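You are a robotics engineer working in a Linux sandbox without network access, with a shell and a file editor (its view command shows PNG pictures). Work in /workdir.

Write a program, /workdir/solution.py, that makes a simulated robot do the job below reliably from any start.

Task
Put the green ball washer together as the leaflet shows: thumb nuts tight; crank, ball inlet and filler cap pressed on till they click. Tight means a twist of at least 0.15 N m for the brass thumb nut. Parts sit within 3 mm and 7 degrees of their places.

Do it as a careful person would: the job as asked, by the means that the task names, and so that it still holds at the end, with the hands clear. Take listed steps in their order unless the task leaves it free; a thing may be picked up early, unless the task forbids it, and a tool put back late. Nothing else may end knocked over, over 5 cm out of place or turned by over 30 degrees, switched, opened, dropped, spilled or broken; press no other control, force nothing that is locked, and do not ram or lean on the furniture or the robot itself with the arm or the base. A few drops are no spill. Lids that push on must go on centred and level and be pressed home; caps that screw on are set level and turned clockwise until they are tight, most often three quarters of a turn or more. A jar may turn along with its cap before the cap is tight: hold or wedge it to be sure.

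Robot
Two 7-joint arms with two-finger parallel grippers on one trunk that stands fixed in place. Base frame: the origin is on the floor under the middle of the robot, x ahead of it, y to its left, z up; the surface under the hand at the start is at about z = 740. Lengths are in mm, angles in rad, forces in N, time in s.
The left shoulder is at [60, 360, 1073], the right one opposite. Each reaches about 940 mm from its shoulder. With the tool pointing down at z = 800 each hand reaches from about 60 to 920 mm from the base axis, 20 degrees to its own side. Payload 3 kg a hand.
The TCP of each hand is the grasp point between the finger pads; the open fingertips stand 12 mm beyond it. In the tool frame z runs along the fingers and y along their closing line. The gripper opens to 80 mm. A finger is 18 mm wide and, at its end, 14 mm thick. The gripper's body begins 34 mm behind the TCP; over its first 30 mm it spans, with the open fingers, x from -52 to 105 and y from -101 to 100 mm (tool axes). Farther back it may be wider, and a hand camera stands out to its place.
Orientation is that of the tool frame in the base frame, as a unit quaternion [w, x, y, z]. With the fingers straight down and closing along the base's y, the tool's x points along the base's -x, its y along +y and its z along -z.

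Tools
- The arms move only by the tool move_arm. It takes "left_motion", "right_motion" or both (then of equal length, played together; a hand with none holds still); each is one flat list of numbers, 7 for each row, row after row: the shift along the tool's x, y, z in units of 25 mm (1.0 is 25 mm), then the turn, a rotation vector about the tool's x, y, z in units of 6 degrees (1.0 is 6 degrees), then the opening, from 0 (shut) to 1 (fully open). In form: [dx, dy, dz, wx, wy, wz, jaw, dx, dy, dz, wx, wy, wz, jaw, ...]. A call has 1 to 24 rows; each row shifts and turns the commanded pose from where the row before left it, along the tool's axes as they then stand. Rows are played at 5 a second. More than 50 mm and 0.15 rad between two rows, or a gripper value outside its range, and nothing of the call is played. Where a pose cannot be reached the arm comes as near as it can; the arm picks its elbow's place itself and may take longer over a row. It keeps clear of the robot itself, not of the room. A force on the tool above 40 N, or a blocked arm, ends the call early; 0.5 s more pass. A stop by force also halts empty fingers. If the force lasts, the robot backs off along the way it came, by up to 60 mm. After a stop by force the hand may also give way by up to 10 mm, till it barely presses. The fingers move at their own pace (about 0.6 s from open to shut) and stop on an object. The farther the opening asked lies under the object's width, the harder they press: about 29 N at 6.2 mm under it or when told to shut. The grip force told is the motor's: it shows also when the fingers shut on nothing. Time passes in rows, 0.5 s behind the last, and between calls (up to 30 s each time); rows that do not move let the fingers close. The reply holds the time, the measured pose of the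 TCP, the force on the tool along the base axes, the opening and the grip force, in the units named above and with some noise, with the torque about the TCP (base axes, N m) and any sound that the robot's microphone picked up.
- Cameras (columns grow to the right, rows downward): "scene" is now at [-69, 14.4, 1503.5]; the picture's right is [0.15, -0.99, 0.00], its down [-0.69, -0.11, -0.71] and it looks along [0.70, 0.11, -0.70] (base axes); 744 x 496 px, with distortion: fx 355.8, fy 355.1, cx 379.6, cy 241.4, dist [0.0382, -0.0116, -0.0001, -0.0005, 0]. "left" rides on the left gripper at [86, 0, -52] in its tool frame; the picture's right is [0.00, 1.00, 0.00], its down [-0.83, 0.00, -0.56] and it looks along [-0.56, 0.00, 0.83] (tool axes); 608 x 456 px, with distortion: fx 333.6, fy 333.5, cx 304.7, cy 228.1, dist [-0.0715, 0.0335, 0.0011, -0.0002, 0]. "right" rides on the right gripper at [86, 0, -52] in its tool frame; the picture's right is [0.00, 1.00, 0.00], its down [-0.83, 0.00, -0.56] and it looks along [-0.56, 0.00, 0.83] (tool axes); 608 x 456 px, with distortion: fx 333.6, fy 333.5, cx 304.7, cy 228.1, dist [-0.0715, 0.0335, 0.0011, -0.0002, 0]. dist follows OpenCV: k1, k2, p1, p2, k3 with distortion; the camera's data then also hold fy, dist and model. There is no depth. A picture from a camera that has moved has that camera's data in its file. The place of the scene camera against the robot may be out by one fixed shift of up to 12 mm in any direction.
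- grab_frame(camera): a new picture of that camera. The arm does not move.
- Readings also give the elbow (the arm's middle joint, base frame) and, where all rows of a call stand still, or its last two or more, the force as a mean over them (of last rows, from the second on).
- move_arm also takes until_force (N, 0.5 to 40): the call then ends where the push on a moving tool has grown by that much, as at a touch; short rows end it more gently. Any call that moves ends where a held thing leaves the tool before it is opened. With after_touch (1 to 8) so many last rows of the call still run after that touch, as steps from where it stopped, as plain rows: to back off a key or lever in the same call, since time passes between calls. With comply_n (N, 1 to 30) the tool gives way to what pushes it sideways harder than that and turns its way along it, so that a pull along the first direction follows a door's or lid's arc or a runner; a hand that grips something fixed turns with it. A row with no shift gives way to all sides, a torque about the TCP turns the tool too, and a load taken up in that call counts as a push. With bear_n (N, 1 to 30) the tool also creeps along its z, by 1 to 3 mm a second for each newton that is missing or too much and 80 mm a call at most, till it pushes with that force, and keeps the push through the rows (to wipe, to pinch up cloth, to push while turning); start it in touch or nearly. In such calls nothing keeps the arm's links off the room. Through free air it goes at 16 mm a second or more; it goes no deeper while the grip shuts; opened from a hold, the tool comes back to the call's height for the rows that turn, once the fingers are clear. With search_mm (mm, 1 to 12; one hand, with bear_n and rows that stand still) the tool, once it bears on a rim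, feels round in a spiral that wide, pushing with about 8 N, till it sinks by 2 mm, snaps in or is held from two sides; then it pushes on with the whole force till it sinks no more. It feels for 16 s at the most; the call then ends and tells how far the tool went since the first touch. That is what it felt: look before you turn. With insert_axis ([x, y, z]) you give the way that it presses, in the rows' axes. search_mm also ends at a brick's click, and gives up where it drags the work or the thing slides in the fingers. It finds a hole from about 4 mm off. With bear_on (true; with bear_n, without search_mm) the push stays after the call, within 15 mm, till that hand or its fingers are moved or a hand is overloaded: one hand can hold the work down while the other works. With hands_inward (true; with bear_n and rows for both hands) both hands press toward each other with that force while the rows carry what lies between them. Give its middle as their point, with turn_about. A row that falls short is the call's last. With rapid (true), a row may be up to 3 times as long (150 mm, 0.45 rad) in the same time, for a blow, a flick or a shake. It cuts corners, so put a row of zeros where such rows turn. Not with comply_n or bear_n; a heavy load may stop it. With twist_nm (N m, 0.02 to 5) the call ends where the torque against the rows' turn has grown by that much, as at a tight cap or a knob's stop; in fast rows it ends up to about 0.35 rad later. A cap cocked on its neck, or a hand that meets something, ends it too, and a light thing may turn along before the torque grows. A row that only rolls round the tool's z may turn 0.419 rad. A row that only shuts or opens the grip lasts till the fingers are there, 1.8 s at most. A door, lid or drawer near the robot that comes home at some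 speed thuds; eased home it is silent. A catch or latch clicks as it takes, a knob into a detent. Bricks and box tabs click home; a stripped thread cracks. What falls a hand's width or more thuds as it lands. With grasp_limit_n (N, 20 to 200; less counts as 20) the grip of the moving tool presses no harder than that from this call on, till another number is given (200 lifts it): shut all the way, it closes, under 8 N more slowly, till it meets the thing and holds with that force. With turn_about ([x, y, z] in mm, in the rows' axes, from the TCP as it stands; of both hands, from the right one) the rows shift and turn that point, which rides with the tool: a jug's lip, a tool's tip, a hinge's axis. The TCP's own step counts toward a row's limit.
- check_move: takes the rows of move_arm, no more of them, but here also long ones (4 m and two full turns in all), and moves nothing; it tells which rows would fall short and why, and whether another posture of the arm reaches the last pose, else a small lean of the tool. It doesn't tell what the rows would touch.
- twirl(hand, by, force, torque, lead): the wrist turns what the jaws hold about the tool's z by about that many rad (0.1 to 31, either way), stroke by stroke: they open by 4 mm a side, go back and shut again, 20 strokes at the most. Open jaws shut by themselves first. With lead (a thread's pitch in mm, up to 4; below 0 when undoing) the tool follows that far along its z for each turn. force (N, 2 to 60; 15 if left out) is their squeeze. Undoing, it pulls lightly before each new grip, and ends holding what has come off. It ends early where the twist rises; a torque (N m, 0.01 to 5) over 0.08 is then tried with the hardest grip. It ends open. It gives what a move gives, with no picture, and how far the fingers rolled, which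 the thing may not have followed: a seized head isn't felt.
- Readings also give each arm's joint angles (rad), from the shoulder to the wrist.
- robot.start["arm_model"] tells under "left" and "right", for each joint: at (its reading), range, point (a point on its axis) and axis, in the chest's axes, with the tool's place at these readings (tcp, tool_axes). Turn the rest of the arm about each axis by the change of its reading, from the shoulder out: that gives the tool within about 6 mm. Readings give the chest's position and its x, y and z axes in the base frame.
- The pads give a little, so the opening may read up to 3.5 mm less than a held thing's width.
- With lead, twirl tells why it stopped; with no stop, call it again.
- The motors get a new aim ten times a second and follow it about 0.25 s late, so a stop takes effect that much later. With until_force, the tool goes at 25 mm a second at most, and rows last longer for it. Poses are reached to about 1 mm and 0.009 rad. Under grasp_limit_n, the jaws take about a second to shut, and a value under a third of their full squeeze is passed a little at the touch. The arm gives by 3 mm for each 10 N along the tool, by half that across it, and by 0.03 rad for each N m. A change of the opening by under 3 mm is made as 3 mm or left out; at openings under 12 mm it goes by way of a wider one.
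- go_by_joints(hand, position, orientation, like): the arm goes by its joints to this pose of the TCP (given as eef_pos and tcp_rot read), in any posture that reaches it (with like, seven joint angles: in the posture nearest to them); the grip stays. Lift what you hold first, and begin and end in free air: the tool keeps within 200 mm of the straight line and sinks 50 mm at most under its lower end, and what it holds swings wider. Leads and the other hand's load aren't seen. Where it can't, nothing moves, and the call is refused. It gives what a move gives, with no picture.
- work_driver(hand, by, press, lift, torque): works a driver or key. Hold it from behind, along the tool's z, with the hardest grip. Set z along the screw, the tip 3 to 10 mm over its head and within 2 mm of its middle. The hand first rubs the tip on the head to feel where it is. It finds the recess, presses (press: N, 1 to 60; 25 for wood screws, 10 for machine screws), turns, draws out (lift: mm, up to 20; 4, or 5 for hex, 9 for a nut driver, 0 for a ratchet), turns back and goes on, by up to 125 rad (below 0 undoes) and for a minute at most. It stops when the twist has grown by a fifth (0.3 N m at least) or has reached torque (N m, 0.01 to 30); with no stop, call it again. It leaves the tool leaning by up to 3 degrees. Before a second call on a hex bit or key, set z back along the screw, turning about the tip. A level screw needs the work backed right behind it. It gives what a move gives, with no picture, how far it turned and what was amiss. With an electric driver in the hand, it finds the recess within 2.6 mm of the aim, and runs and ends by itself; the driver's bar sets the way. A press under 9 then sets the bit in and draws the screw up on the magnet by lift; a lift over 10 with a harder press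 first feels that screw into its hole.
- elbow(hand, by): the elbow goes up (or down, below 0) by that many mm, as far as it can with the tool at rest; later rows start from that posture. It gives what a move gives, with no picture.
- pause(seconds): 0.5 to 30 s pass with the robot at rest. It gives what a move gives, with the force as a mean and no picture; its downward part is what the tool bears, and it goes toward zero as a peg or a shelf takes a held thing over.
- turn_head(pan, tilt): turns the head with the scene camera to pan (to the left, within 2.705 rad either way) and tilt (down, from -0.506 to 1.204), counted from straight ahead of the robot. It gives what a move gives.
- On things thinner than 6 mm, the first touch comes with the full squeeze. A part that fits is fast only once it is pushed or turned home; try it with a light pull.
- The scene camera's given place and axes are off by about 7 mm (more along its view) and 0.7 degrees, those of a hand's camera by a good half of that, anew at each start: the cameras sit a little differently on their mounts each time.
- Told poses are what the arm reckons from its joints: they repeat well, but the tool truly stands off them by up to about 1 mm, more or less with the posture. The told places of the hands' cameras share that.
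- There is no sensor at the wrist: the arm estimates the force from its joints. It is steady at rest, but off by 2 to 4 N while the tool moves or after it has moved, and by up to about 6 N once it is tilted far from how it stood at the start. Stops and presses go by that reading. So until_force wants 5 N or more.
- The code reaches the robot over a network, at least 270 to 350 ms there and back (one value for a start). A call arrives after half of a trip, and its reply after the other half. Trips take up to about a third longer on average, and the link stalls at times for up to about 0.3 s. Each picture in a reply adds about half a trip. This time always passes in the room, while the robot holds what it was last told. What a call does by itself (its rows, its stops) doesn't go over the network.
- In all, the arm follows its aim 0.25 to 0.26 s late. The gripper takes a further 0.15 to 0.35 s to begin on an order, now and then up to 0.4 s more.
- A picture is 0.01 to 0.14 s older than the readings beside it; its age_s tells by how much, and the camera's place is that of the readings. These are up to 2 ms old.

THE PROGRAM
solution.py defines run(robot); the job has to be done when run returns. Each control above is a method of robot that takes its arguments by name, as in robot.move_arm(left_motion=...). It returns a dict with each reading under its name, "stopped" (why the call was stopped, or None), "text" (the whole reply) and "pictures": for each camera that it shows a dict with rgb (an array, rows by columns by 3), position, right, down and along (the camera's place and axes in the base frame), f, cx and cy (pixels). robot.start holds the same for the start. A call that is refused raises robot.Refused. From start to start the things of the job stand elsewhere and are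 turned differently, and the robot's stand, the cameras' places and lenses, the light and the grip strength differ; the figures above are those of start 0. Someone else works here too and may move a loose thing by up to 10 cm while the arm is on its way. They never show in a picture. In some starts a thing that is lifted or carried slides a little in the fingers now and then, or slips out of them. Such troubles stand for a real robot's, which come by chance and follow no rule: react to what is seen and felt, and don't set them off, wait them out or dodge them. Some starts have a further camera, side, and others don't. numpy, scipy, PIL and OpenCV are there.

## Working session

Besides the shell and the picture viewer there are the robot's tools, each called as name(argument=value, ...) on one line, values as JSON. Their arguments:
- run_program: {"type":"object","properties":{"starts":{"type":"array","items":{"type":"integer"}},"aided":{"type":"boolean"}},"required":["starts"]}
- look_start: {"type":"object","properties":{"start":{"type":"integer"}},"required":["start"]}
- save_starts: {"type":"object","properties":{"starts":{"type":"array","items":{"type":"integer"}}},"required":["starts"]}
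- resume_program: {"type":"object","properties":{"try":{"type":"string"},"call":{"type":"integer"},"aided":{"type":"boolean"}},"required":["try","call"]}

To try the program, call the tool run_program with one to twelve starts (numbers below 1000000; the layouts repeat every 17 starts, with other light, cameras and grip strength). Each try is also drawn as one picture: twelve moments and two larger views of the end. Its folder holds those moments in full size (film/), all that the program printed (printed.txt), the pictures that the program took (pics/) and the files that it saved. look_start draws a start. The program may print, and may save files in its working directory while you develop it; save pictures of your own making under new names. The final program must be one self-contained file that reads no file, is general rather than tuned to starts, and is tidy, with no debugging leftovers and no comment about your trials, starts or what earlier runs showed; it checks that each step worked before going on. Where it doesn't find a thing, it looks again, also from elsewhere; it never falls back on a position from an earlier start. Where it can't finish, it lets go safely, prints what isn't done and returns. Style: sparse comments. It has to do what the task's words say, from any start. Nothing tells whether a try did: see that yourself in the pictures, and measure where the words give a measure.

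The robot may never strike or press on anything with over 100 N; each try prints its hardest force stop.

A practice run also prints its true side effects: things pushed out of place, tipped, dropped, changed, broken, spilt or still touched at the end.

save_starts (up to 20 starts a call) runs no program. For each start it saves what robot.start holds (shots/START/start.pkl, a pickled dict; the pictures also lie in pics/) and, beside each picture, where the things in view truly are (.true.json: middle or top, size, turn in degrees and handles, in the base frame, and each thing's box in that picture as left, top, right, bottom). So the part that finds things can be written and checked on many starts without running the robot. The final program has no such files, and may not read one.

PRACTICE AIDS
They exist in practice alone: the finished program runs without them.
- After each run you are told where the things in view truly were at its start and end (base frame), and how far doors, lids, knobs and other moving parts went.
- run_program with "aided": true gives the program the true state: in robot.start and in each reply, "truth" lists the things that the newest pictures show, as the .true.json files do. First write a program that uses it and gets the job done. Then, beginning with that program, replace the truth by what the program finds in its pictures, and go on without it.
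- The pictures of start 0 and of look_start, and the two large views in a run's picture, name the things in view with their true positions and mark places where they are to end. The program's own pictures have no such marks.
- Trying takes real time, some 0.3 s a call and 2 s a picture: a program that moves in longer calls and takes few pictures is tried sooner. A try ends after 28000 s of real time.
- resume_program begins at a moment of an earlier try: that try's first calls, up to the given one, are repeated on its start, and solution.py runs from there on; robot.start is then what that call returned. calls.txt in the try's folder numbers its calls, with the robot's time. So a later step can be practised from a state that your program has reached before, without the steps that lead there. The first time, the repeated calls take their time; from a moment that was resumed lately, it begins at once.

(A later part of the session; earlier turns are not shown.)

```bash
cd /workdir; cat src/c_vision.py src/e_find.py
```

```text
# ---------------------------------------------------------------- pictures

def blur(image, sigma):
    return cv2.GaussianBlur(image, (0, 0), sigma)


def disc(radius):
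    return cv2.getStructuringElement(cv2.MORPH_ELLIPSE, (2 * round(radius) + 1,) * 2)


class View:
    """One picture with its lens and the pose of its camera."""

    def __init__(self, picture, level=740.0):
        self.rgb = np.asarray(picture['rgb'])[..., :3]
        self.size = np.array(self.rgb.shape[1::-1])
        self.focal = np.array([picture['f'], picture.get('fy', picture['f'])])
        self.centre = np.array([picture['cx'], picture['cy']])
        self.lens = np.array(picture.get('dist', np.zeros(5)), float)
        self.pose = self.told = pose_of(picture['position'], np.transpose([picture[k] for k in ('right', 'down', 'along')]))
        self.level = level
        self.blockers = []
        tone = self.rgb.astype(np.float32)
        self.tone = blur(tone * np.float32(120 / np.percentile(tone, 70)), 0.6)

    def local(self, T):
        return inv(self.pose) @ T

    def project(self, points):
        """Pixels of points given in the camera's axes."""
        n = points[..., :2] / np.maximum(points[..., 2:], 1.0)
        x, y = n[..., 0], n[..., 1]
        k1, k2, p1, p2, k3 = self.lens
        r = np.minimum(x * x + y * y, 2.0)
        skew = np.stack([2 * p1 * x * y + p2 * (r + 2 * x * x), p1 * (r + 2 * y * y) + 2 * p2 * x * y], -1)
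        pixels = (n * (1 + r * (k1 + r * (k2 + r * k3)))[..., None] + skew) * self.focal + self.centre
        return np.clip(pixels, -9000, 9000)

    def pixels(self, points):
        return self.project(apply(inv(self.pose), points))

    def on_level(self, pixels, z):
        K = np.array([[self.focal[0], 0, self.centre[0]], [0, self.focal[1], self.centre[1]], [0, 0, 1]])
        n = cv2.undistortPoints(np.asarray(pixels, float).reshape(-1, 1, 2), K, self.lens).reshape(-1, 2)
        rays = np.c_[n, np.ones(len(n))] @ self.pose[:3, :3].T
        return self.pose[:3, 3] + rays * (z - self.pose[2, 3]) / np.minimum(rays[:, 2:], -1e-3)

    def shows(self, points, but=None):
        """Which points in the camera's axes lie in the picture with nothing known in front of them."""
        uv = self.project(points)
        ok = (points[:, 2] > 20) & (uv > 3).all(1) & (uv < self.size - 4).all(1)
        rays = unit(points)
        for owner, solid, T in self.blockers:
            if owner is not but:
                middle = apply(T, solid.middle)
                near = ok & (np.linalg.norm(np.cross(rays, middle), axis=1) < solid.radius)
                if near.any():
                    back = inv(T)
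                    ok[near] = ~solid.hides(back[:3, 3], apply(back, points[near]))
        return ok

    def paint(self, canvas, solid, T, colour=None, origin=(0, 0), zoom=1.0):
        """Draws a solid at T in the camera's axes, far pieces first."""
        points = apply(T, solid.corners)
        uv = np.round((self.project(points) - origin) * zoom * 8).astype(np.int32)
        pieces = zip(np.split(points, solid.cuts), np.split(uv, solid.cuts), solid.colours)
        for piece, corners, own in sorted(pieces, key=lambda p: -np.linalg.norm(p[0], axis=1).min()):
            if piece[:, 2].max() > 20:
                cv2.fillConvexPoly(canvas, cv2.convexHull(corners), colour or own, shift=3)
        for outline, normal, own in solid.prints:
            if (inv(T)[:3, 3] - outline[0]) @ normal > 0:
                corners = np.round((self.project(apply(T, outline)) - origin) * zoom * 8).astype(np.int32)
                cv2.fillConvexPoly(canvas, corners, colour or own, shift=3)
        return canvas

    def sample(self, image, pixels):
        uv = np.ascontiguousarray(pixels, np.float32).reshape(len(pixels), -1, 2)
        values = cv2.remap(image, uv, None, cv2.INTER_LINEAR, borderMode=cv2.BORDER_REPLICATE)
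        return values.reshape(pixels.shape[:-1] + image.shape[2:])

    @cached_property
    def colours(self):
        """The colour class of each pixel, judged against the table top near it."""
        log = np.log(blur(self.tone, 0.7) + 8)
        look = np.dstack([log[..., 0] - log[..., 1], log[..., 2] - log[..., 1], log.mean(2)])
        coarse = cv2.resize(look, None, fx=0.125, fy=0.125, interpolation=cv2.INTER_AREA)
        grid = np.mgrid[:coarse.shape[0], :coarse.shape[1]][::-1].reshape(2, -1).T * 8 + 3.5
        ground = self.on_level(grid, self.level).reshape(coarse.shape)
        bare = (np.abs(ground[..., 0] - 700) < 200) & (np.abs(ground[..., 1] - 80) < 520)
        bare &= (np.abs(coarse[..., :2] - (0.04, -0.12)) < 0.22).all(2) & (coarse[..., 2] > 4.2)
        table = np.float32([0.06, -0.13, 4.8])
        for band in (1.0, 0.1, 0.05):
            bare &= (np.abs(coarse - table) < (band, band, 5 * band)).all(2)
            table = np.median(coarse[bare], 0) if bare.sum() > 20 else table
        weight = bare[..., None].astype(np.float32)
        nearby = blur((coarse - table) * weight, 3) / (blur(weight, 3)[..., None] + 0.02)
        red, blue, light = np.moveaxis(look - table - cv2.resize(nearby, tuple(self.size)), 2, 0)
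        slope = np.hypot(*np.gradient(look[..., 2]))
        scale = self.focal[0] / max(self.pose[2, 3] - self.level, 100)
        odd = ((light > 0.1) | (blue > 0.055) | (slope > 0.045)).astype(np.uint8)
        odd = cv2.erode(cv2.morphologyEx(odd, cv2.MORPH_CLOSE, disc(2.5 * scale)), disc(1))
        dark = cv2.morphologyEx((light < -0.62).astype(np.uint8), cv2.MORPH_OPEN, disc(1.2 * scale))
        classes = np.where(odd, PALE, TABLE).astype(np.uint8)
        classes[(blue < -0.13) & (red > 0.06)] = WOOD
        classes[(dark > 0) & (blue > -0.1)] = BLACK
        classes[(blue < -0.42) & (red > -0.2)] = YELLOW
        classes[red < -0.3] = GREEN
        classes[(blue > 0.4) & (red < -0.25)] = BLUE
        classes[(red > 0.45) & (blue > -0.3)] = RED
        return classes

    @cached_property
    def grain(self):
        """The direction of the edge at each pixel as a doubled angle, its length telling how clear it is."""
        down, right = np.gradient(blur(self.tone, 0.5), axis=(0, 1))
        xx, yy, xy = (right * right).sum(2), (down * down).sum(2), (right * down).sum(2)
        power = xx + yy
        return np.dstack([xx - yy, 2 * xy]) / (power + 4 * np.sqrt(power) + 6)[..., None]

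    def find_edges(self, pixels, normals, reach):
        """Offset along each normal to the likeliest edge in reach, and how clear that edge is."""
        steps = np.arange(-reach - 1.5, reach + 1.6, 0.5)
        line = pixels[:, None] + steps[:, None] * normals[:, None]
        across = normals[:, None, ::-1] * (1.2, -1.2)
        profile = sum(self.sample(self.tone, line + k * across) for k in (-1, 0, 1)) / 3
        slope = np.linalg.norm(profile[:, 4:] - profile[:, :-4], axis=2) / 2
        left, mid, right = slope[:, :-2], slope[:, 1:-1], slope[:, 2:]
        steps = steps[3:-3]
        score = ((mid >= left) & (mid > right)) * mid / (mid + 12) * np.exp(-(steps / reach) ** 2)
        row, best = np.arange(len(mid)), score.argmax(1)
        left, mid, right = left[row, best], mid[row, best], right[row, best]
        offset = steps[best] + 0.25 * np.clip((right - left) / np.maximum(2 * mid - left - right, 1e-6), -1, 1)
        return offset, (score[row, best] > 0) * mid ** 2 / (mid ** 2 + 25)


def best_of(view, owner, solid, poses):
    """Which of many like poses, in the camera's axes, lays the solid's edges best along the picture's."""
    T = poses[len(poses) // 2]
    points, along, outline = solid.seen_edges(inv(T)[:3, 3])
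    keep = np.flatnonzero(view.shows(apply(T, points), owner))
    if len(keep) < 8:
        return len(poses) // 2
    keep = keep[np.linspace(0, len(keep) - 1, min(len(keep), 130)).astype(int)]
    uv, ahead = (view.project(p @ poses[:, :3, :3].transpose(0, 2, 1) + poses[:, None, :3, 3])
                 for p in (points[keep], points[keep] + 0.2 * along[keep]))
    x, y = np.moveaxis(unit(ahead - uv), 2, 0)
    grain = view.sample(view.grain, uv)
    return np.argmax((grain[..., 0] * (y * y - x * x) - grain[..., 1] * 2 * x * y) @ np.where(outline[keep], 1, 0.5))


def match_edges(view, owner, solid, T, reach):
    """Pairs the visible edges of a solid, at T in the camera's axes, with edges in the picture."""
    points, along, outline = solid.seen_edges(inv(T)[:3, 3])
    keep = view.shows(apply(T, points), owner)
    points, along, outline = points[keep], along[keep], outline[keep]
    uv = view.project(apply(T, points))
    direction = view.project(apply(T, points + 0.2 * along)) - uv
    normals = unit(direction)[:, ::-1] * (1, -1)
    if len(points) == 0:
        return points, uv, normals, np.zeros(0), np.zeros(0)
    offset, clear = view.find_edges(uv, normals, reach)
    spacing = np.linalg.norm(direction, axis=1) * solid.step / 0.2
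    weight = np.minimum(1, spacing / 2.5)
    pairs = cKDTree(uv).query_pairs(reach + 1.5 + np.median(spacing) / 2, output_type='ndarray')
    a, b = np.r_[pairs, pairs[:, ::-1]].T
    gap = ((uv[b] - uv[a]) * normals[a]).sum(1)
    twin = (np.abs((normals[a] * normals[b]).sum(1)) > 0.9) & (np.abs(gap) < reach + 1.5)
    twin &= np.linalg.norm(np.cross(points[b] - points[a], along[a]), axis=1) > 1.2
    a, b, gap = a[twin], b[twin], gap[twin]
    # Edges that lie this close merge: the picture's edge may be anywhere between them.
    low, high = np.zeros((2, len(uv)))
    np.minimum.at(low, a, gap)
    np.maximum.at(high, a, gap)
    offset = offset - 0.8 * np.clip(offset, np.maximum(low, -3), np.minimum(high, 3))
    weight[a] *= 0.6
    weight[a[outline[b] & ~outline[a]]] *= 0.15
    return points, uv + offset[:, None] * normals, normals, clear, weight


def fit_edges(sightings, slack, reaches=(6, 4, 2.5, 2), start=None):
    """Fits x so that each (view, owner, solid, pose(x) in the camera's axes) lies on the picture's edges.

    slack is how far each number of x may be from zero. Returns x and, for each sighting,
    the share of its edges that were found in place.
    """
    slack = np.asarray(slack, float)
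    x = np.zeros(len(slack)) if start is None else np.array(start, float)
    for reach in reaches:
        matches = [match_edges(view, owner, solid, pose(x), reach) for view, owner, solid, pose in sightings]
        clear, weight = (np.concatenate([m[k] for m in matches]) for k in (3, 4))

        def misses(x):
            return np.concatenate([((s[0].project(apply(s[3](x), m[0])) - m[1]) * m[2]).sum(1)
                                   for s, m in zip(sightings, matches)])

        miss = misses(x)
        J = np.stack([(misses(x + 0.01 * e) - miss) / 0.01 for e in np.eye(len(x))], 1)
        step = np.zeros(len(x))
        for scale in (0.8, 0.5, 0.3, 0.25, 0.25):
            w = clear * weight / (1 + ((miss + J @ step) / (scale * reach)) ** 2) ** 2
            step = -np.linalg.solve((J.T * w) @ J + np.diag(slack ** -2), (J.T * w) @ miss + x / slack ** 2)
        x = x + step
    hits = weight * np.minimum(1, 2 * clear) * (np.abs(miss + J @ step) < 1.0)
    ends = np.cumsum([len(m[3]) for m in matches])[:-1]
    return x, [h.sum() / (w.sum() + 2) for h, w in zip(np.split(hits, ends), np.split(weight, ends))]


def fit_pose(view, thing, T, slack, reaches=(4, 2.5, 2), about=None):
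    """Fits a thing near T in the camera's axes, moving it along the axes of a frame (its own at its middle if none)."""
    solid = thing.kind.solid
    about = T @ shift(*solid.middle) if about is None else about
    rest = inv(about) @ T
    x, (share,) = fit_edges([(view, thing, solid, lambda x: about @ twist(x) @ rest)], slack, reaches)
    return about @ twist(x) @ rest, share


# ---------------------------------------------------------------- finding things

def slide_template(view, pieces, masks, box):
    """Slides the picture of (solid, pose) pieces over a box of pixels.

    masks[c] tells how well each pixel suits colour c, masks[TABLE] how well it suits the surround.
    Returns the best score and the shift in pixels that gives it.
    """
    local = [(solid, view.local(T)) for solid, T in pieces]
    uv = np.concatenate([view.project(apply(T, solid.corners)) for solid, T in local])
    scale = view.focal[0] / max(apply(local[-1][1], local[-1][0].middle)[2], 30)
    zoom = min(1.0, 70 / np.ptp(uv, axis=0).max())
    rim = max(2.0, 3 * scale * zoom)
    origin = np.floor(uv.min(0) - (rim + 2) / zoom)
    width, height = np.ceil((uv.max(0) - origin) * zoom + rim + 3).astype(int)
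    drawn = np.zeros((height, width), np.uint8)
    for solid, T in local:
        view.paint(drawn, solid, T, origin=origin, zoom=zoom)
    body = (drawn > 0).astype(np.uint8)
    ring = cv2.dilate(body, disc(rim)) - body
    low, high = np.floor(np.multiply(box, zoom)).astype(int)
    warp = np.c_[np.eye(2) / zoom, origin + low / zoom]
    total = 0
    areas = np.bincount(drawn.ravel())
    shares = np.sqrt(areas) / np.sqrt(areas[1:]).sum()
    for colour in np.flatnonzero(areas):
        shape = ring / max(ring.sum(), 1) if colour == TABLE else (drawn == colour) * shares[colour] / areas[colour]
        crop = cv2.warpAffine(masks[colour], warp, tuple(high - low + (width, height)),
                              flags=cv2.INTER_LINEAR | cv2.WARP_INVERSE_MAP, borderValue=0.4 * (colour != TABLE))
        total = total + cv2.matchTemplate(crop, shape.astype(np.float32), cv2.TM_CCORR)
    _, best, _, at = cv2.minMaxLoc(total)
    return best, (at + low) / zoom


def slide_pose(view, pieces, T, masks, box):
    """The score and the pose of the best match near T, for pieces given relative to T."""
    score, pixels = slide_template(view, [(solid, T @ P) for solid, P in pieces], masks, box)
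    middle = apply(T @ pieces[-1][1], pieces[-1][0].middle)
    return score, shift(*view.on_level(view.pixels(middle) + pixels, middle[2])[0] - middle) @ T


def blobs(mask, least):
    count, _, stats, centres = cv2.connectedComponentsWithStats(mask.astype(np.uint8))
    return [(centres[i], stats[i]) for i in np.argsort(-stats[:, 4]) if i and stats[i, 4] >= least]


class Sight:
    """What a view holds beyond the things that are already accounted for."""

    def __init__(self, view, known):
        self.view = view
        self.drawn = np.zeros(view.size[::-1], np.uint8)
        self.covered = np.zeros_like(self.drawn)
        for owner, solid, T in view.blockers:
            if not isinstance(owner, Thing):
                view.paint(self.covered, solid, T, 1)
        for thing in known:
            self.account(thing)

    def account(self, thing):
        self.view.paint(self.drawn, thing.kind.solid, self.view.local(thing.pose))

    def spare(self, colour):
        """Pixels of a colour that no known thing explains."""
        own = self.drawn > 0 if colour in (PALE, BLACK) else self.drawn == colour
        taken = cv2.dilate(own.astype(np.uint8) | self.covered, disc(2))
        return (self.view.colours == colour) & (taken == 0)

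    def masks(self, kind):
        classes = self.view.colours
        unsure = 0.45 * ((self.covered > 0) | (self.drawn > 0) & (classes != TABLE))
        masks = {}
        for colour in {*kind.solid.colours, WOOD, RED}:
            suits = self.spare(colour) + 0.6 * (colour == PALE) * self.spare(BLACK)
            masks[colour] = np.maximum(suits, unsure).astype(np.float32)
        spill = self.spare(kind.key)
        if kind.key == PALE:
            spill = cv2.morphologyEx(spill.astype(np.uint8), cv2.MORPH_OPEN, disc(2))
        masks[TABLE] = -spill.astype(np.float32)
        return masks


def settle(view, owner, solid, T, spins=True, reach=4.0):
    """Fits a thing that lies on the table; returns its pose and the share of its edges found."""
    middle = shift(*apply(T, solid.middle))
    before, after = view.local(middle), inv(middle) @ T
    step = max(0.6, 1.2 * before[2, 3] / view.focal[0], reach / 7)
    swing = np.degrees(step / solid.radius)
    _, moves = twists(spread(reach, step), spread(reach, step), 0, 0, 0, spread(5 * swing * spins, swing))
    middle = middle @ moves[best_of(view, owner, solid, before @ moves @ after)]

    def pose(x):
        return middle @ shift(x[0], x[1]) @ rz(x[2]) @ after

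    slack = (4, 4, 8 if spins else 0.01)
    x, (share,) = fit_edges([(view, owner, solid, lambda x: view.local(pose(x)))], slack, (3, 2, 2))
    return pose(x), share


def in_sight(view, owner, solid, T):
    """The share of a solid's near side that the view shows."""
    local = view.local(T)
    return view.shows(apply(local, solid.seen_skin(inv(local)[:3, 3], 120)[:, :3]), owner).mean()


def likeness(view, owner, solid, T):
    """The share of a solid's visible skin that has its colour in the picture."""
    skin = solid.seen_skin(inv(T)[:3, 3])
    points = apply(T, skin[:, :3])
    keep = view.shows(points, owner)
    u, v = np.round(view.project(points[keep])).astype(int).T
    seen, own = view.colours[v, u], skin[keep, 6]
    return ((seen == own) | (own == PALE) & (seen != TABLE) & (seen != GREEN)).sum() / (keep.sum() + 2)


def spot(sight, kind, allowed):
    """The best match for a kind of part among what a sight leaves unexplained, with its two scores."""
    view, solid = sight.view, kind.solid
    scale = view.focal[0] / (view.pose[2, 3] - view.level)
    seeds = cv2.morphologyEx(sight.spare(kind.key).astype(np.uint8), cv2.MORPH_OPEN, disc(max(1, 1.4 * scale)))
    masks, found = None, []
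    for centre, (left, top, width, height, area) in blobs(seeds, 25):
        for stand, span, rest in kind.stands:
            middle = apply(stand, solid.middle)
            at = view.on_level(centre, view.level + middle[2])[0]
            extent = 2 * solid.radius * view.focal[0] / np.linalg.norm(at - view.pose[:3, 3])
            if not allowed(at, 40) or not 0.02 < area / extent ** 2 < 4:
                continue
            masks = masks or sight.masks(kind)
            pieces = ([(rest.solid, np.eye(4))] if rest else []) + [(solid, stand)]
            reach = np.array([width, height]) / 2 + extent * (0.4 if kind in (CRANK, SIGN) else 0.15)
            tries = [slide_pose(view, pieces, shift(*at[:2], view.level) @ rz(yaw) @ shift(*-middle[:2]), masks, (-reach, reach))
                     for yaw in np.arange(0, span + 0.1, 15)[:24 if span > 180 else 12]]
            for score, T in sorted(tries, key=lambda t: -t[0])[:4]:
                if score < 0.3 or score < max(t[0] for t in tries) - 0.12:
                    break
                T = slide_pose(view, pieces, T, masks, ((-6, -6), (6, 6)))[1]
                T, share = settle(view, None, solid, T @ stand, span > 0)
                base = T @ inv(stand)
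                score = slide_pose(view, pieces, base, masks, ((0, 0), (0, 0)))[0]
                if allowed(apply(T, solid.middle), 0):
                    found.append((Thing(kind, T, 'loose', rest and Thing(rest, base, 'fixed')), score, share))
    return max(found, key=lambda f: f[1] + f[2], default=(None, 0, 0))


def find_tub(view):
    """The tub in a view from afar, told from the lid by its yellow label."""
    masks = {c: (view.colours == c).astype(np.float32) for c in (GREEN, YELLOW)}
    masks[PALE], masks[TABLE] = np.full_like(masks[GREEN], 0.5), -masks[GREEN]
    pieces, found = [(TUB.solid, np.eye(4))], []
    for centre, _ in blobs(view.colours == YELLOW, 40)[:6]:
        label = view.on_level(centre, view.level + 60)[0]
        if within_reach(label):
            reach = 25 * view.focal / np.linalg.norm(label - view.pose[:3, 3])
            found += [slide_pose(view, pieces, shift(*label[:2], view.level) @ rz(yaw) @ shift(90), masks, (-reach, reach))
                      for yaw in spread(48, 4)]
    score, T = max(found, key=lambda f: f[0], default=(0, None))
    return T if score > 0.55 else None


def find_leaflet(view, tub):
    """The leaflet's lower edge, where the bare table ends behind the tub."""
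    sight = Sight(view, [tub])
    bare = (view.colours == TABLE).astype(np.float32)
    masks = {PALE: np.where(sight.drawn > 0, 0.5, 1 - bare).astype(np.float32)}
    masks[TABLE] = 0.5 - masks[PALE]
    pieces, T = [(make_leaflet(110), np.eye(4))], tub.pose @ shift(220)
    for box, yaws in (((110, 30), spread(20, 5)), ((8, 6), spread(4, 1))):
        T = max((slide_pose(view, pieces, T @ rz(yaw), masks, (np.negative(box), box)) for yaw in yaws), key=lambda f: f[0])[1]
    return T


def within_reach(point, margin=0):
    return 400 - margin < point[0] < 980 + margin and -620 - margin < point[1] < 720 + margin
```

```bash
cd /workdir; cat src/f_arm.py src/g_bench.py
```

```text
# ---------------------------------------------------------------- arms

WRIST_BACK, WRIST_ASIDE = 207.0, 88.0


class Trouble(Exception):
    """A step did not work out."""


class Chain:
    """The joints of one arm."""

    def __init__(self, model, chest):
        self.rest, self.limits = np.array(model['at']), np.array(model['range'])
        self.limits[3, 0] = 0.48
        self.points = apply(chest, np.array(model['point']))
        self.axes = unit(np.array(model['axis']) @ chest[:3, :3].T)
        self.tool = chest @ pose_of(model['tcp'], np.transpose(model['tool_axes']))

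    def frames(self, q):
        turns = Rotation.from_rotvec(((q - self.rest)[..., None] * self.axes).reshape(-1, 3)).as_matrix().reshape(-1, 7, 3, 3)
        R, t, points, axes = np.tile(np.eye(3), (len(q), 1, 1)), np.zeros((len(q), 3)), [], []
        for i in range(7):
            points.append(R @ self.points[i] + t)
            axes.append(R @ self.axes[i])
            R = R @ turns[:, i]
            t = points[-1] - R @ self.points[i]
        return R @ self.tool[:3, :3], R @ self.tool[:3, 3] + t, np.stack(points, 1), np.stack(axes, 1)

    def pose(self, q):
        R, t, _, _ = self.frames(q[None])
        return pose_of(t[0], R[0])

    def wrist(self, T):
        """Centres and radii of balls that enclose the wrist and the near end of the forearm."""
        along, neck = T[:3, 2], apply(T, -WRIST_BACK * Z)
        home = self.points[1] - neck
        inward = unit(home - along * (home @ along))
        knuckle, across = neck + WRIST_ASIDE * inward, np.cross(along, inward)
        forearm = unit(self.points[1] + 90 * Z - knuckle)
        centres = [neck + 20 * along, neck - 45 * along, neck + 44 * inward + 12 * along]
        centres += [knuckle + ahead * forearm + aside * across for ahead in (0, 80, 170) for aside in (-65, 0, 65)]
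        return np.array(centres), 62.0

    def solve(self, goals):
        """Joint angles, elbow up, for each tool pose, and a cost that is infinite where it is out of reach."""
        goals = np.reshape(goals, (-1, 4, 4))
        q = np.tile([0, 0.4, 0, 1.5, 0, 1.2, 0.0], (len(goals), 1))
        away = goals[:, :3, 3] - self.points[0]
        q[:, 0] = np.arctan2(away[:, 1], away[:, 0]) * self.axes[0, 2]
        R, _, _, axes = self.frames(q)
        q[:, 6] = np.arctan2((np.cross(R[..., 0], goals[:, :3, 0]) * axes[:, 6]).sum(1), (R[..., 0] * goals[:, :3, 0]).sum(1))
        free = [0, 1, 3, 4, 5, 6]
        for _ in range(22):
            R, p, points, axes = self.frames(q)
            miss = np.c_[(goals[:, :3, 3] - p) / 300, Rotation.from_matrix(goals[:, :3, :3] @ R.transpose(0, 2, 1)).as_rotvec()]
            J = np.concatenate([np.cross(axes, p[:, None] - points) / 300, axes], 2)[:, free]
            step = np.linalg.solve(J @ J.transpose(0, 2, 1) + 1e-3 * np.eye(6), J @ miss[..., None])[..., 0]
            q[:, free] += step / np.maximum(1, np.abs(step).max(1, keepdims=True) / 0.4)
            q[:, :6] = np.clip(q[:, :6], *self.limits[:6].T)
        q[:, 6] = (q[:, 6] - self.limits[6].mean() + np.pi) % (2 * np.pi) + self.limits[6].mean() - np.pi
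        room = np.minimum(q - self.limits[:, 0], self.limits[:, 1] - q).min(1)
        cost = 40 * np.maximum(0, 0.5 - room) + 2 * np.abs(q[:, 4]) + 0.8 * np.abs(q[:, 6])
        return q, np.where((np.linalg.norm(miss, axis=1) < 0.003) & (room > 0.12), cost, np.inf)


class Hand:
    """The room that a gripper with its camera, and what it holds, takes up."""

    def __init__(self, opening, load=None):
        plain, half = np.eye(4), opening / 2
        boxes = [(plain, (-20.5, -102, -104), (20.5, 102, -34)), (plain, (-32, -36, -104), (32, 36, -48)),
                 (plain, (-53, -16, -82), (-20, 16, -44)), (plain, (28, -13, -106), (95, 13, -70)),
                 (shift(86, 0, -52) @ ry(-34), (-14, -16, -38), (14, 16, -9)),
                 (plain, (-46, -94, -160), (46, 94, -104))]
        for side in (plain, rz(180)):
            boxes += [(side, (-9.5, half, -6), (9.5, half + 14, 12)), (side, (-10.5, half, -16), (10.5, half + 21, -6)),
                      (side, (-10.5, half, -34), (10.5, half + 27, -16))]
        if load:
            boxes.append((load[1], load[0].corners.min(0), load[0].corners.max(0)))
        frames = [T @ shift(*np.add(low, high) / 2) for T, low, high in boxes]
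        self.halves = np.float32([np.subtract(high, low) / 2 for _, low, high in boxes])
        self.axes = np.concatenate([T[:3, :3] for T in frames], 1).astype(np.float32)
        self.offsets = np.concatenate([T[:3, 3] @ T[:3, :3] for T in frames]).astype(np.float32)
        signs = np.array(list(np.ndindex(2, 2, 2))) * 2 - 1
        self.corners = np.concatenate([apply(T, signs * h) for T, h in zip(frames, self.halves)])

    def clearance(self, T, cloud, level, most=25.0):
        """The gap between the hand at T and the points of a cloud or the table."""
        points = apply(inv(T).astype(np.float32), cloud)
        points = points[((points > self.corners.min(0) - most) & (points < self.corners.max(0) + most)).all(1)]
        beyond = np.abs(points @ self.axes - self.offsets).reshape(len(points), len(self.halves), 3) - self.halves
        gap = np.sqrt(np.square(np.maximum(beyond, 0)).sum(2).min(initial=most ** 2))
        return min(gap, 2 * (apply(T, self.corners)[:, 2].min() - level))


def line(start, goal, speed, turn_rate=38.0):
    """Poses along a straight move, one for each fifth of a second."""
    count = max(1, int(np.ceil(5 * max(distance(start, goal) / speed, angle(start, goal) / turn_rate))))
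    steps = np.r_[0.35, 0.7, np.ones(count - 2), 0.7, 0.35] if speed > 40 and count > 1 else np.ones(count)
    return [between(start, goal, part) for part in np.cumsum(steps) / steps.sum()]


class Arm:
    """One arm: what it reads, where its camera sits and what it holds."""

    def __init__(self, robot, name):
        self.robot, self.name = robot, name
        start = robot.start
        self.side = 1 if name == 'left' else -1
        self.chain = Chain(start['arm_model'][name], pose_of(start['chest position'], np.transpose(start['chest axes'])))
        self.read(start)
        self.jaw = 80.0
        self.mount, self.camera_error = inv(self.pose) @ View(start['pictures'][name]).told, np.eye(4)
        self.held = self.grip = self.width = None
        self.parked = False

    def read(self, reply):
        w, *xyz = reply[self.name + '_tcp_rot']
        self.pose = pose_of(reply[self.name + '_eef_pos'], Rotation.from_quat([*xyz, w]).as_matrix())
        self.force = np.array(reply[self.name + '_wrist_force'])
        self.moment = np.array(reply[self.name + '_moment'])
        self.opening = reply[self.name + '_opening']
        self.joints = np.array(reply[self.name + '_joint angles'])
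        self.text = reply['text']
        return reply

    @property
    def hand(self):
        return Hand(max(self.jaw, self.opening), self.held and (self.held.kind.solid, self.grip))

    def play(self, poses, **how):
        """Runs through poses, one a row. Returns why it stopped early, or None."""
        for first in range(0, len(poses), 24):
            rows = []
            last = poses[first - 1] if first else self.pose
            for pose in poses[first:first + 24]:
                step, last = inv(last) @ pose, pose
                rows += [*step[:3, 3] / 25, *rotvec(step) / rad(6), self.jaw / 80]
            reply = self.read(self.robot.move_arm(**{self.name + '_motion': [float(v) for v in rows]}, **how))
            if reply['stopped']:
                return reply['stopped']
        return None

    def move(self, goal, speed=120.0, **how):
        return self.play(line(self.pose, goal, speed), **how)

    def feel(self, goal, force=12.0, speed=25.0):
        """Moves slowly till a touch; returns how far from the goal it ended."""
        self.move(goal, speed, until_force=force)
        return distance(self.pose, goal)

    def set_jaw(self, opening):
        if opening != self.jaw:
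            self.jaw = float(np.clip(opening, 0, 80))
            self.play([self.pose])

    def nudge(self, goal):
        """Brings the measured pose to a goal close by, making up for the arm's play."""
        for _ in range(3):
            if distance(self.pose, goal) < 0.2 and angle(self.pose, goal) < 0.2 or self.move(goal, 20):
                break
# ---------------------------------------------------------------- the bench

CLEAR = 85.0    # above this height no loose part stands in the way


class Bench:
    """What is known of the table, and the looking and moving that go by it."""

    def __init__(self, robot):
        self.robot = robot
        self.arms = [Arm(robot, 'left'), Arm(robot, 'right')]
        self.level = 740.0
        self.things, self.mistakes, self.ground = [], [], []
        self.tub = self.leaflet = None

    def standing(self):
        things = [t for t in self.things if t.state != 'held']
        return things + [t.rest for t in things if t.rest]

    def loose(self, kind):
        return [t for t in self.things if t.kind is kind and t.state == 'loose']

    def cloud(self, *but):
        clouds = [apply(t.pose, t.kind.solid.cloud) for t in self.standing() if t not in but]
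        return np.concatenate(clouds + [np.zeros((0, 3))]).astype(np.float32)

    # ------------------------------------------------------------ moving

    def route(self, arm, goal):
        """Waypoints up, across and down that keep the hand clear of everything known."""
        hand, cloud, start = arm.hand, self.cloud(), arm.pose
        q = arm.chain.solve([start, goal])[0]
        halfway = between(start, goal, 0.5)
        if abs(q[0, 6] - q[1, 6]) > 2:
            halfway = arm.chain.pose(q.mean(0))
        for height in self.level + np.arange(CLEAR, 400, 15):
            a, b = (shift(z=max(0, height - T[2, 3])) @ T for T in (start, goal))
            middle = placed(halfway, (a[:3, 3] + b[:3, 3]) / 2)
            poses = [a] + line(a, middle, 39, 20)[1::2] + line(middle, b, 39, 20)[1::2] + [b]
            if all(hand.clearance(T, cloud, self.level + CLEAR - 24) > 18 for T in poses):
                return a, middle, b
        raise Trouble('no free way for the arm')

    def travel(self, arm, goal):
        for other in self.arms:
            if other is not arm:
                self.park(other)
        arm.parked = False
        a, middle, b = self.route(arm, goal)
        poses = line(arm.pose, a, 90) if distance(arm.pose, a) > 1 else []
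        across = [(a, b)] if angle(middle, between(a, b, 0.5)) < 1 else [(a, middle), (middle, b)]
        if arm.play(poses + [T for leg in across for T in line(*leg, 170)]) or distance(arm.pose, b) > 8:
            raise Trouble('the arm did not get there')
        if distance(b, goal) > 1 and arm.feel(goal) > 4:
            arm.move(shift(z=30) @ arm.pose, 40)
            raise Trouble('something is in the way')

    def park(self, arm):
        if not arm.parked:
            goal = shift(430, 470 * arm.side, self.level + 280) @ DOWN
            a, middle, b = self.route(arm, goal)
            arm.play([T for leg in ((arm.pose, a), (a, middle), (middle, b)) for T in line(*leg, 150)])
            arm.parked = True

    def stand_off(self, arm, target, reach, yaw=0.0, lean=10.0):
        """Takes the camera to look at a point from about that distance and heading."""
        hand, cloud = arm.hand, self.cloud()
        ways = sorted(((turned, leaned, farther) for turned in spread(90, 15) for leaned in spread(30, 10) for farther in (0, 50)),
                      key=lambda w: abs(w[0]) + abs(w[1]) + w[2])
        poses = []
        for turned, leaned, farther in ways:
            camera = rz(yaw + turned) @ ry(lean + leaned) @ DOWN @ arm.mount
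            poses.append(placed(camera, target - (reach + farther) * camera[:3, 2]) @ inv(arm.mount))
        for pose, cost in zip(poses, arm.chain.solve(poses)[1]):
            if cost < 8 and hand.clearance(pose, cloud, self.level + CLEAR - 24) > 20:
                self.travel(arm, pose)
                return True
        return False

    # ------------------------------------------------------------ looking

    def look(self, arm):
        view = View(self.robot.grab_frame(camera=arm.name)['pictures'][arm.name], self.level)
        view.pose = view.told @ arm.camera_error
        self.list_blockers(arm, view)
        return view

    def list_blockers(self, arm, view):
        tool = inv(arm.mount)
        view.blockers = [(arm, FINGER, tool @ rz(side) @ shift(y=arm.opening / 2)) for side in (0, 180)]
        view.blockers += [(t, t.kind.solid, view.local(t.pose)) for t in self.standing()]
        if arm.held:
            view.blockers.append((arm.held, arm.held.kind.solid, tool @ arm.grip))

    def find_fixtures(self):
        """The tub and the leaflet, roughly, from the head."""
        for arm in self.arms:
            self.park(arm)
        for pan in (None, 0.0, 0.4, -0.4):
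            if pan is not None:
                self.robot.turn_head(pan=pan, tilt=0.75)
            view = View(self.robot.grab_frame(camera='scene')['pictures']['scene'], self.level)
            pose = find_tub(view)
            if pose is not None:
                self.tub = Thing(TUB, pose, 'fixed')
                self.leaflet = Thing(LEAFLET, find_leaflet(view, self.tub), 'fixed')
                self.things += [self.tub, self.leaflet]
                return
        raise Trouble('the tub was not found')

    def sight_tub(self, view):
        """The tub's pose in the camera's axes from one picture, and the share of its edges found."""
        masks = {c: (view.colours == c).astype(np.float32) for c in (GREEN, YELLOW)}
        masks[PALE], masks[TABLE] = np.full_like(masks[GREEN], 0.5), -masks[GREEN]
        tries = [slide_pose(view, [(TUB.solid, np.eye(4))], self.tub.pose @ rz(yaw), masks, ((-60, -60), (60, 60)))
                 for yaw in spread(9, 1.5)]
        T = view.local(max(tries, key=lambda t: t[0])[1])
        fits = [fit_pose(view, self.tub, T @ shift(z=rise), (8, 8, 8, 1, 1, 3), (10, 7, 5, 3, 2, 2)) for rise in (0, -6, 6)]
        return max(fits, key=lambda f: f[1])

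    def calibrate(self, arm):
        """Learns where the hand's camera truly sits, and where the tub stands, from several views of the tub."""
        views, tubs, mounts = [], [], []
        for reach, yaw, lean in ((320, 0, 15), (230, 70, 0), (240, -95, 5), (250, -170, 25), (230, 0, -10), (280, -45, 0), (280, 30, 20)):
            if len(views) < 5 and self.stand_off(arm, self.tub.middle, reach, yaw * arm.side, lean):
                view = self.look(arm)
                T, share = self.sight_tub(view)
                if share > 0.45:
                    views.append(view)
                    tubs.append(T)
                    mounts.append(inv(arm.pose) @ view.told)
        if len(views) < 3:
            raise Trouble('the tub was not seen well')
        told = pose_of(np.mean(mounts, 0)[:3, 3], np.mean(mounts, 0)[:3, :3])
        rough, corners = self.tub.pose, np.array(list(np.ndindex(2, 2, 2))) * (180, 110, 100) - (90, 55, 0)

        def tub(x):
            return rough @ shift(*x[6:9]) @ rz(x[9])

        def misses(x):
            apart = [apply(view.told @ twist(x) @ T, corners) - apply(tub(x), corners) for view, T in zip(views, tubs)]
            return np.r_[np.ravel(apart), x / slack]

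        slack = np.array([4, 4, 4, 0.5, 0.5, 0.5, 30, 30, 2, 10])
        x = least_squares(misses, np.zeros(10), loss='soft_l1').x
        for view in views:
            view.blockers = view.blockers[:2]
        sightings = [(view, None, TUB.solid, lambda x, v=view: inv(v.told @ twist(x)) @ tub(x)) for view in views]
        x, _ = fit_edges(sightings, slack, (3, 2), x)
        sightings += [(view, arm, FINGER_MARKS, lambda x: inv(told @ twist(x))) for view in views]
        x, _ = fit_edges(sightings, slack, (4, 3, 2), x)
        arm.camera_error, arm.mount = twist(x), told @ twist(x)
        self.leaflet.pose = shift(*(tub(x) - rough)[:3, 3]) @ self.leaflet.pose
        self.tub.pose, self.level = tub(x), tub(x)[2, 3]

    def may_lie(self, point, margin):
        """Whether a part could lie at a point: in reach, beside the tub and before the leaflet."""
        x, y, _ = apply(inv(self.leaflet.pose), point)
        beside = (np.abs(apply(inv(self.tub.pose), point)[:2]) > np.subtract((95, 70), margin)).any()
        return within_reach(point, margin) and beside and not (x > margin and abs(y) < 218)

    def observe(self, arm):
        """Checks the loose things that the hand's camera shows, and looks for the missing ones."""
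        view = self.look(arm)
        eye, confirmed, unsure = view.pose[:3, 3], [], []
        for thing in [t for t in self.things if t.state == 'loose']:
            solid, reach = thing.kind.solid, np.linalg.norm(thing.middle - eye)
            if reach < 330 and in_sight(view, thing, solid, thing.pose) > 0.7:
                pose, share = settle(view, thing, solid, thing.pose, thing.kind.spins(thing.pose))
                there = share > 0.4 and share + likeness(view, thing, solid, view.local(pose)) > 1.05
                if there and reach < 1.2 * thing.range:
                    thing.pose = pose
                if there and reach > 0.75 * thing.range:
                    thing.range = min(reach, thing.range)
                    confirmed.append(thing)
                else:
                    self.things.remove(thing)
                    unsure.append((thing, there))
        self.list_blockers(arm, view)
        sight = Sight(view, self.standing())
        for kind in PARTS:
            confirmed += self.pick_out(sight, kind)
            for thing, there in unsure:
                if thing.kind is kind and not any(np.linalg.norm(t.middle - thing.middle) < 15 for t in confirmed):
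                    if there and kind in self.missing():
                        self.things.append(thing)
                        confirmed.append(thing)
                        sight.account(thing)
                    else:
                        self.mistakes.append((kind, thing.middle))
        return confirmed

    def pick_out(self, sight, kind):
        """Adds the missing parts of a kind that a sight shows well."""
        view, found = sight.view, []
        while kind in self.missing():
            thing, colour, share = spot(sight, kind, self.may_lie)
            if colour + share < 1.15:
                break
            thing.range = np.linalg.norm(thing.middle - view.pose[:3, 3])
            doubtful = any(k is kind and np.linalg.norm(p - thing.middle) < 8 for k, p in self.mistakes)
            if colour > 0.5 and thing.range < (220 if doubtful else 420) and in_sight(view, None, kind.solid, thing.pose) > 0.7:
                self.things.append(thing)
                self.ground += [thing.middle[:2] + 12 * np.array(way) for way in ((1, 0), (-1, 0), (0, 1), (0, -1))]
                found.append(thing)
            for t in filter(None, (thing.rest, thing)):
                sight.account(t)
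                view.blockers.append((t, t.kind.solid, view.local(t.pose)))
        return found

    def missing(self):
        return [kind for kind in PARTS if sum(t.kind is kind for t in self.things) < kind.count]

    def lookouts(self, arm):
        """Where to look for parts on an arm's side: point, distance and heading, the likeliest first."""
        x, y, z = self.tub.pose[:3, 3]
        for ahead, aside, reach, yaw in ((-70, 250, 290, 0), (70, 240, 290, 0), (70, 130, 240, -45), (-110, 130, 240, -30),
                                         (0, 400, 280, 0), (110, 330, 240, 30), (-120, 330, 240, 30), (-150, 0, 240, 0)):
            yield np.array([x + ahead, y + aside * arm.side, z]), reach, yaw * arm.side

    def survey(self, arm, first, last):
        for lookout in list(self.lookouts(arm))[first:last]:
            if self.missing() and self.stand_off(arm, *lookout):
                self.observe(arm)
```

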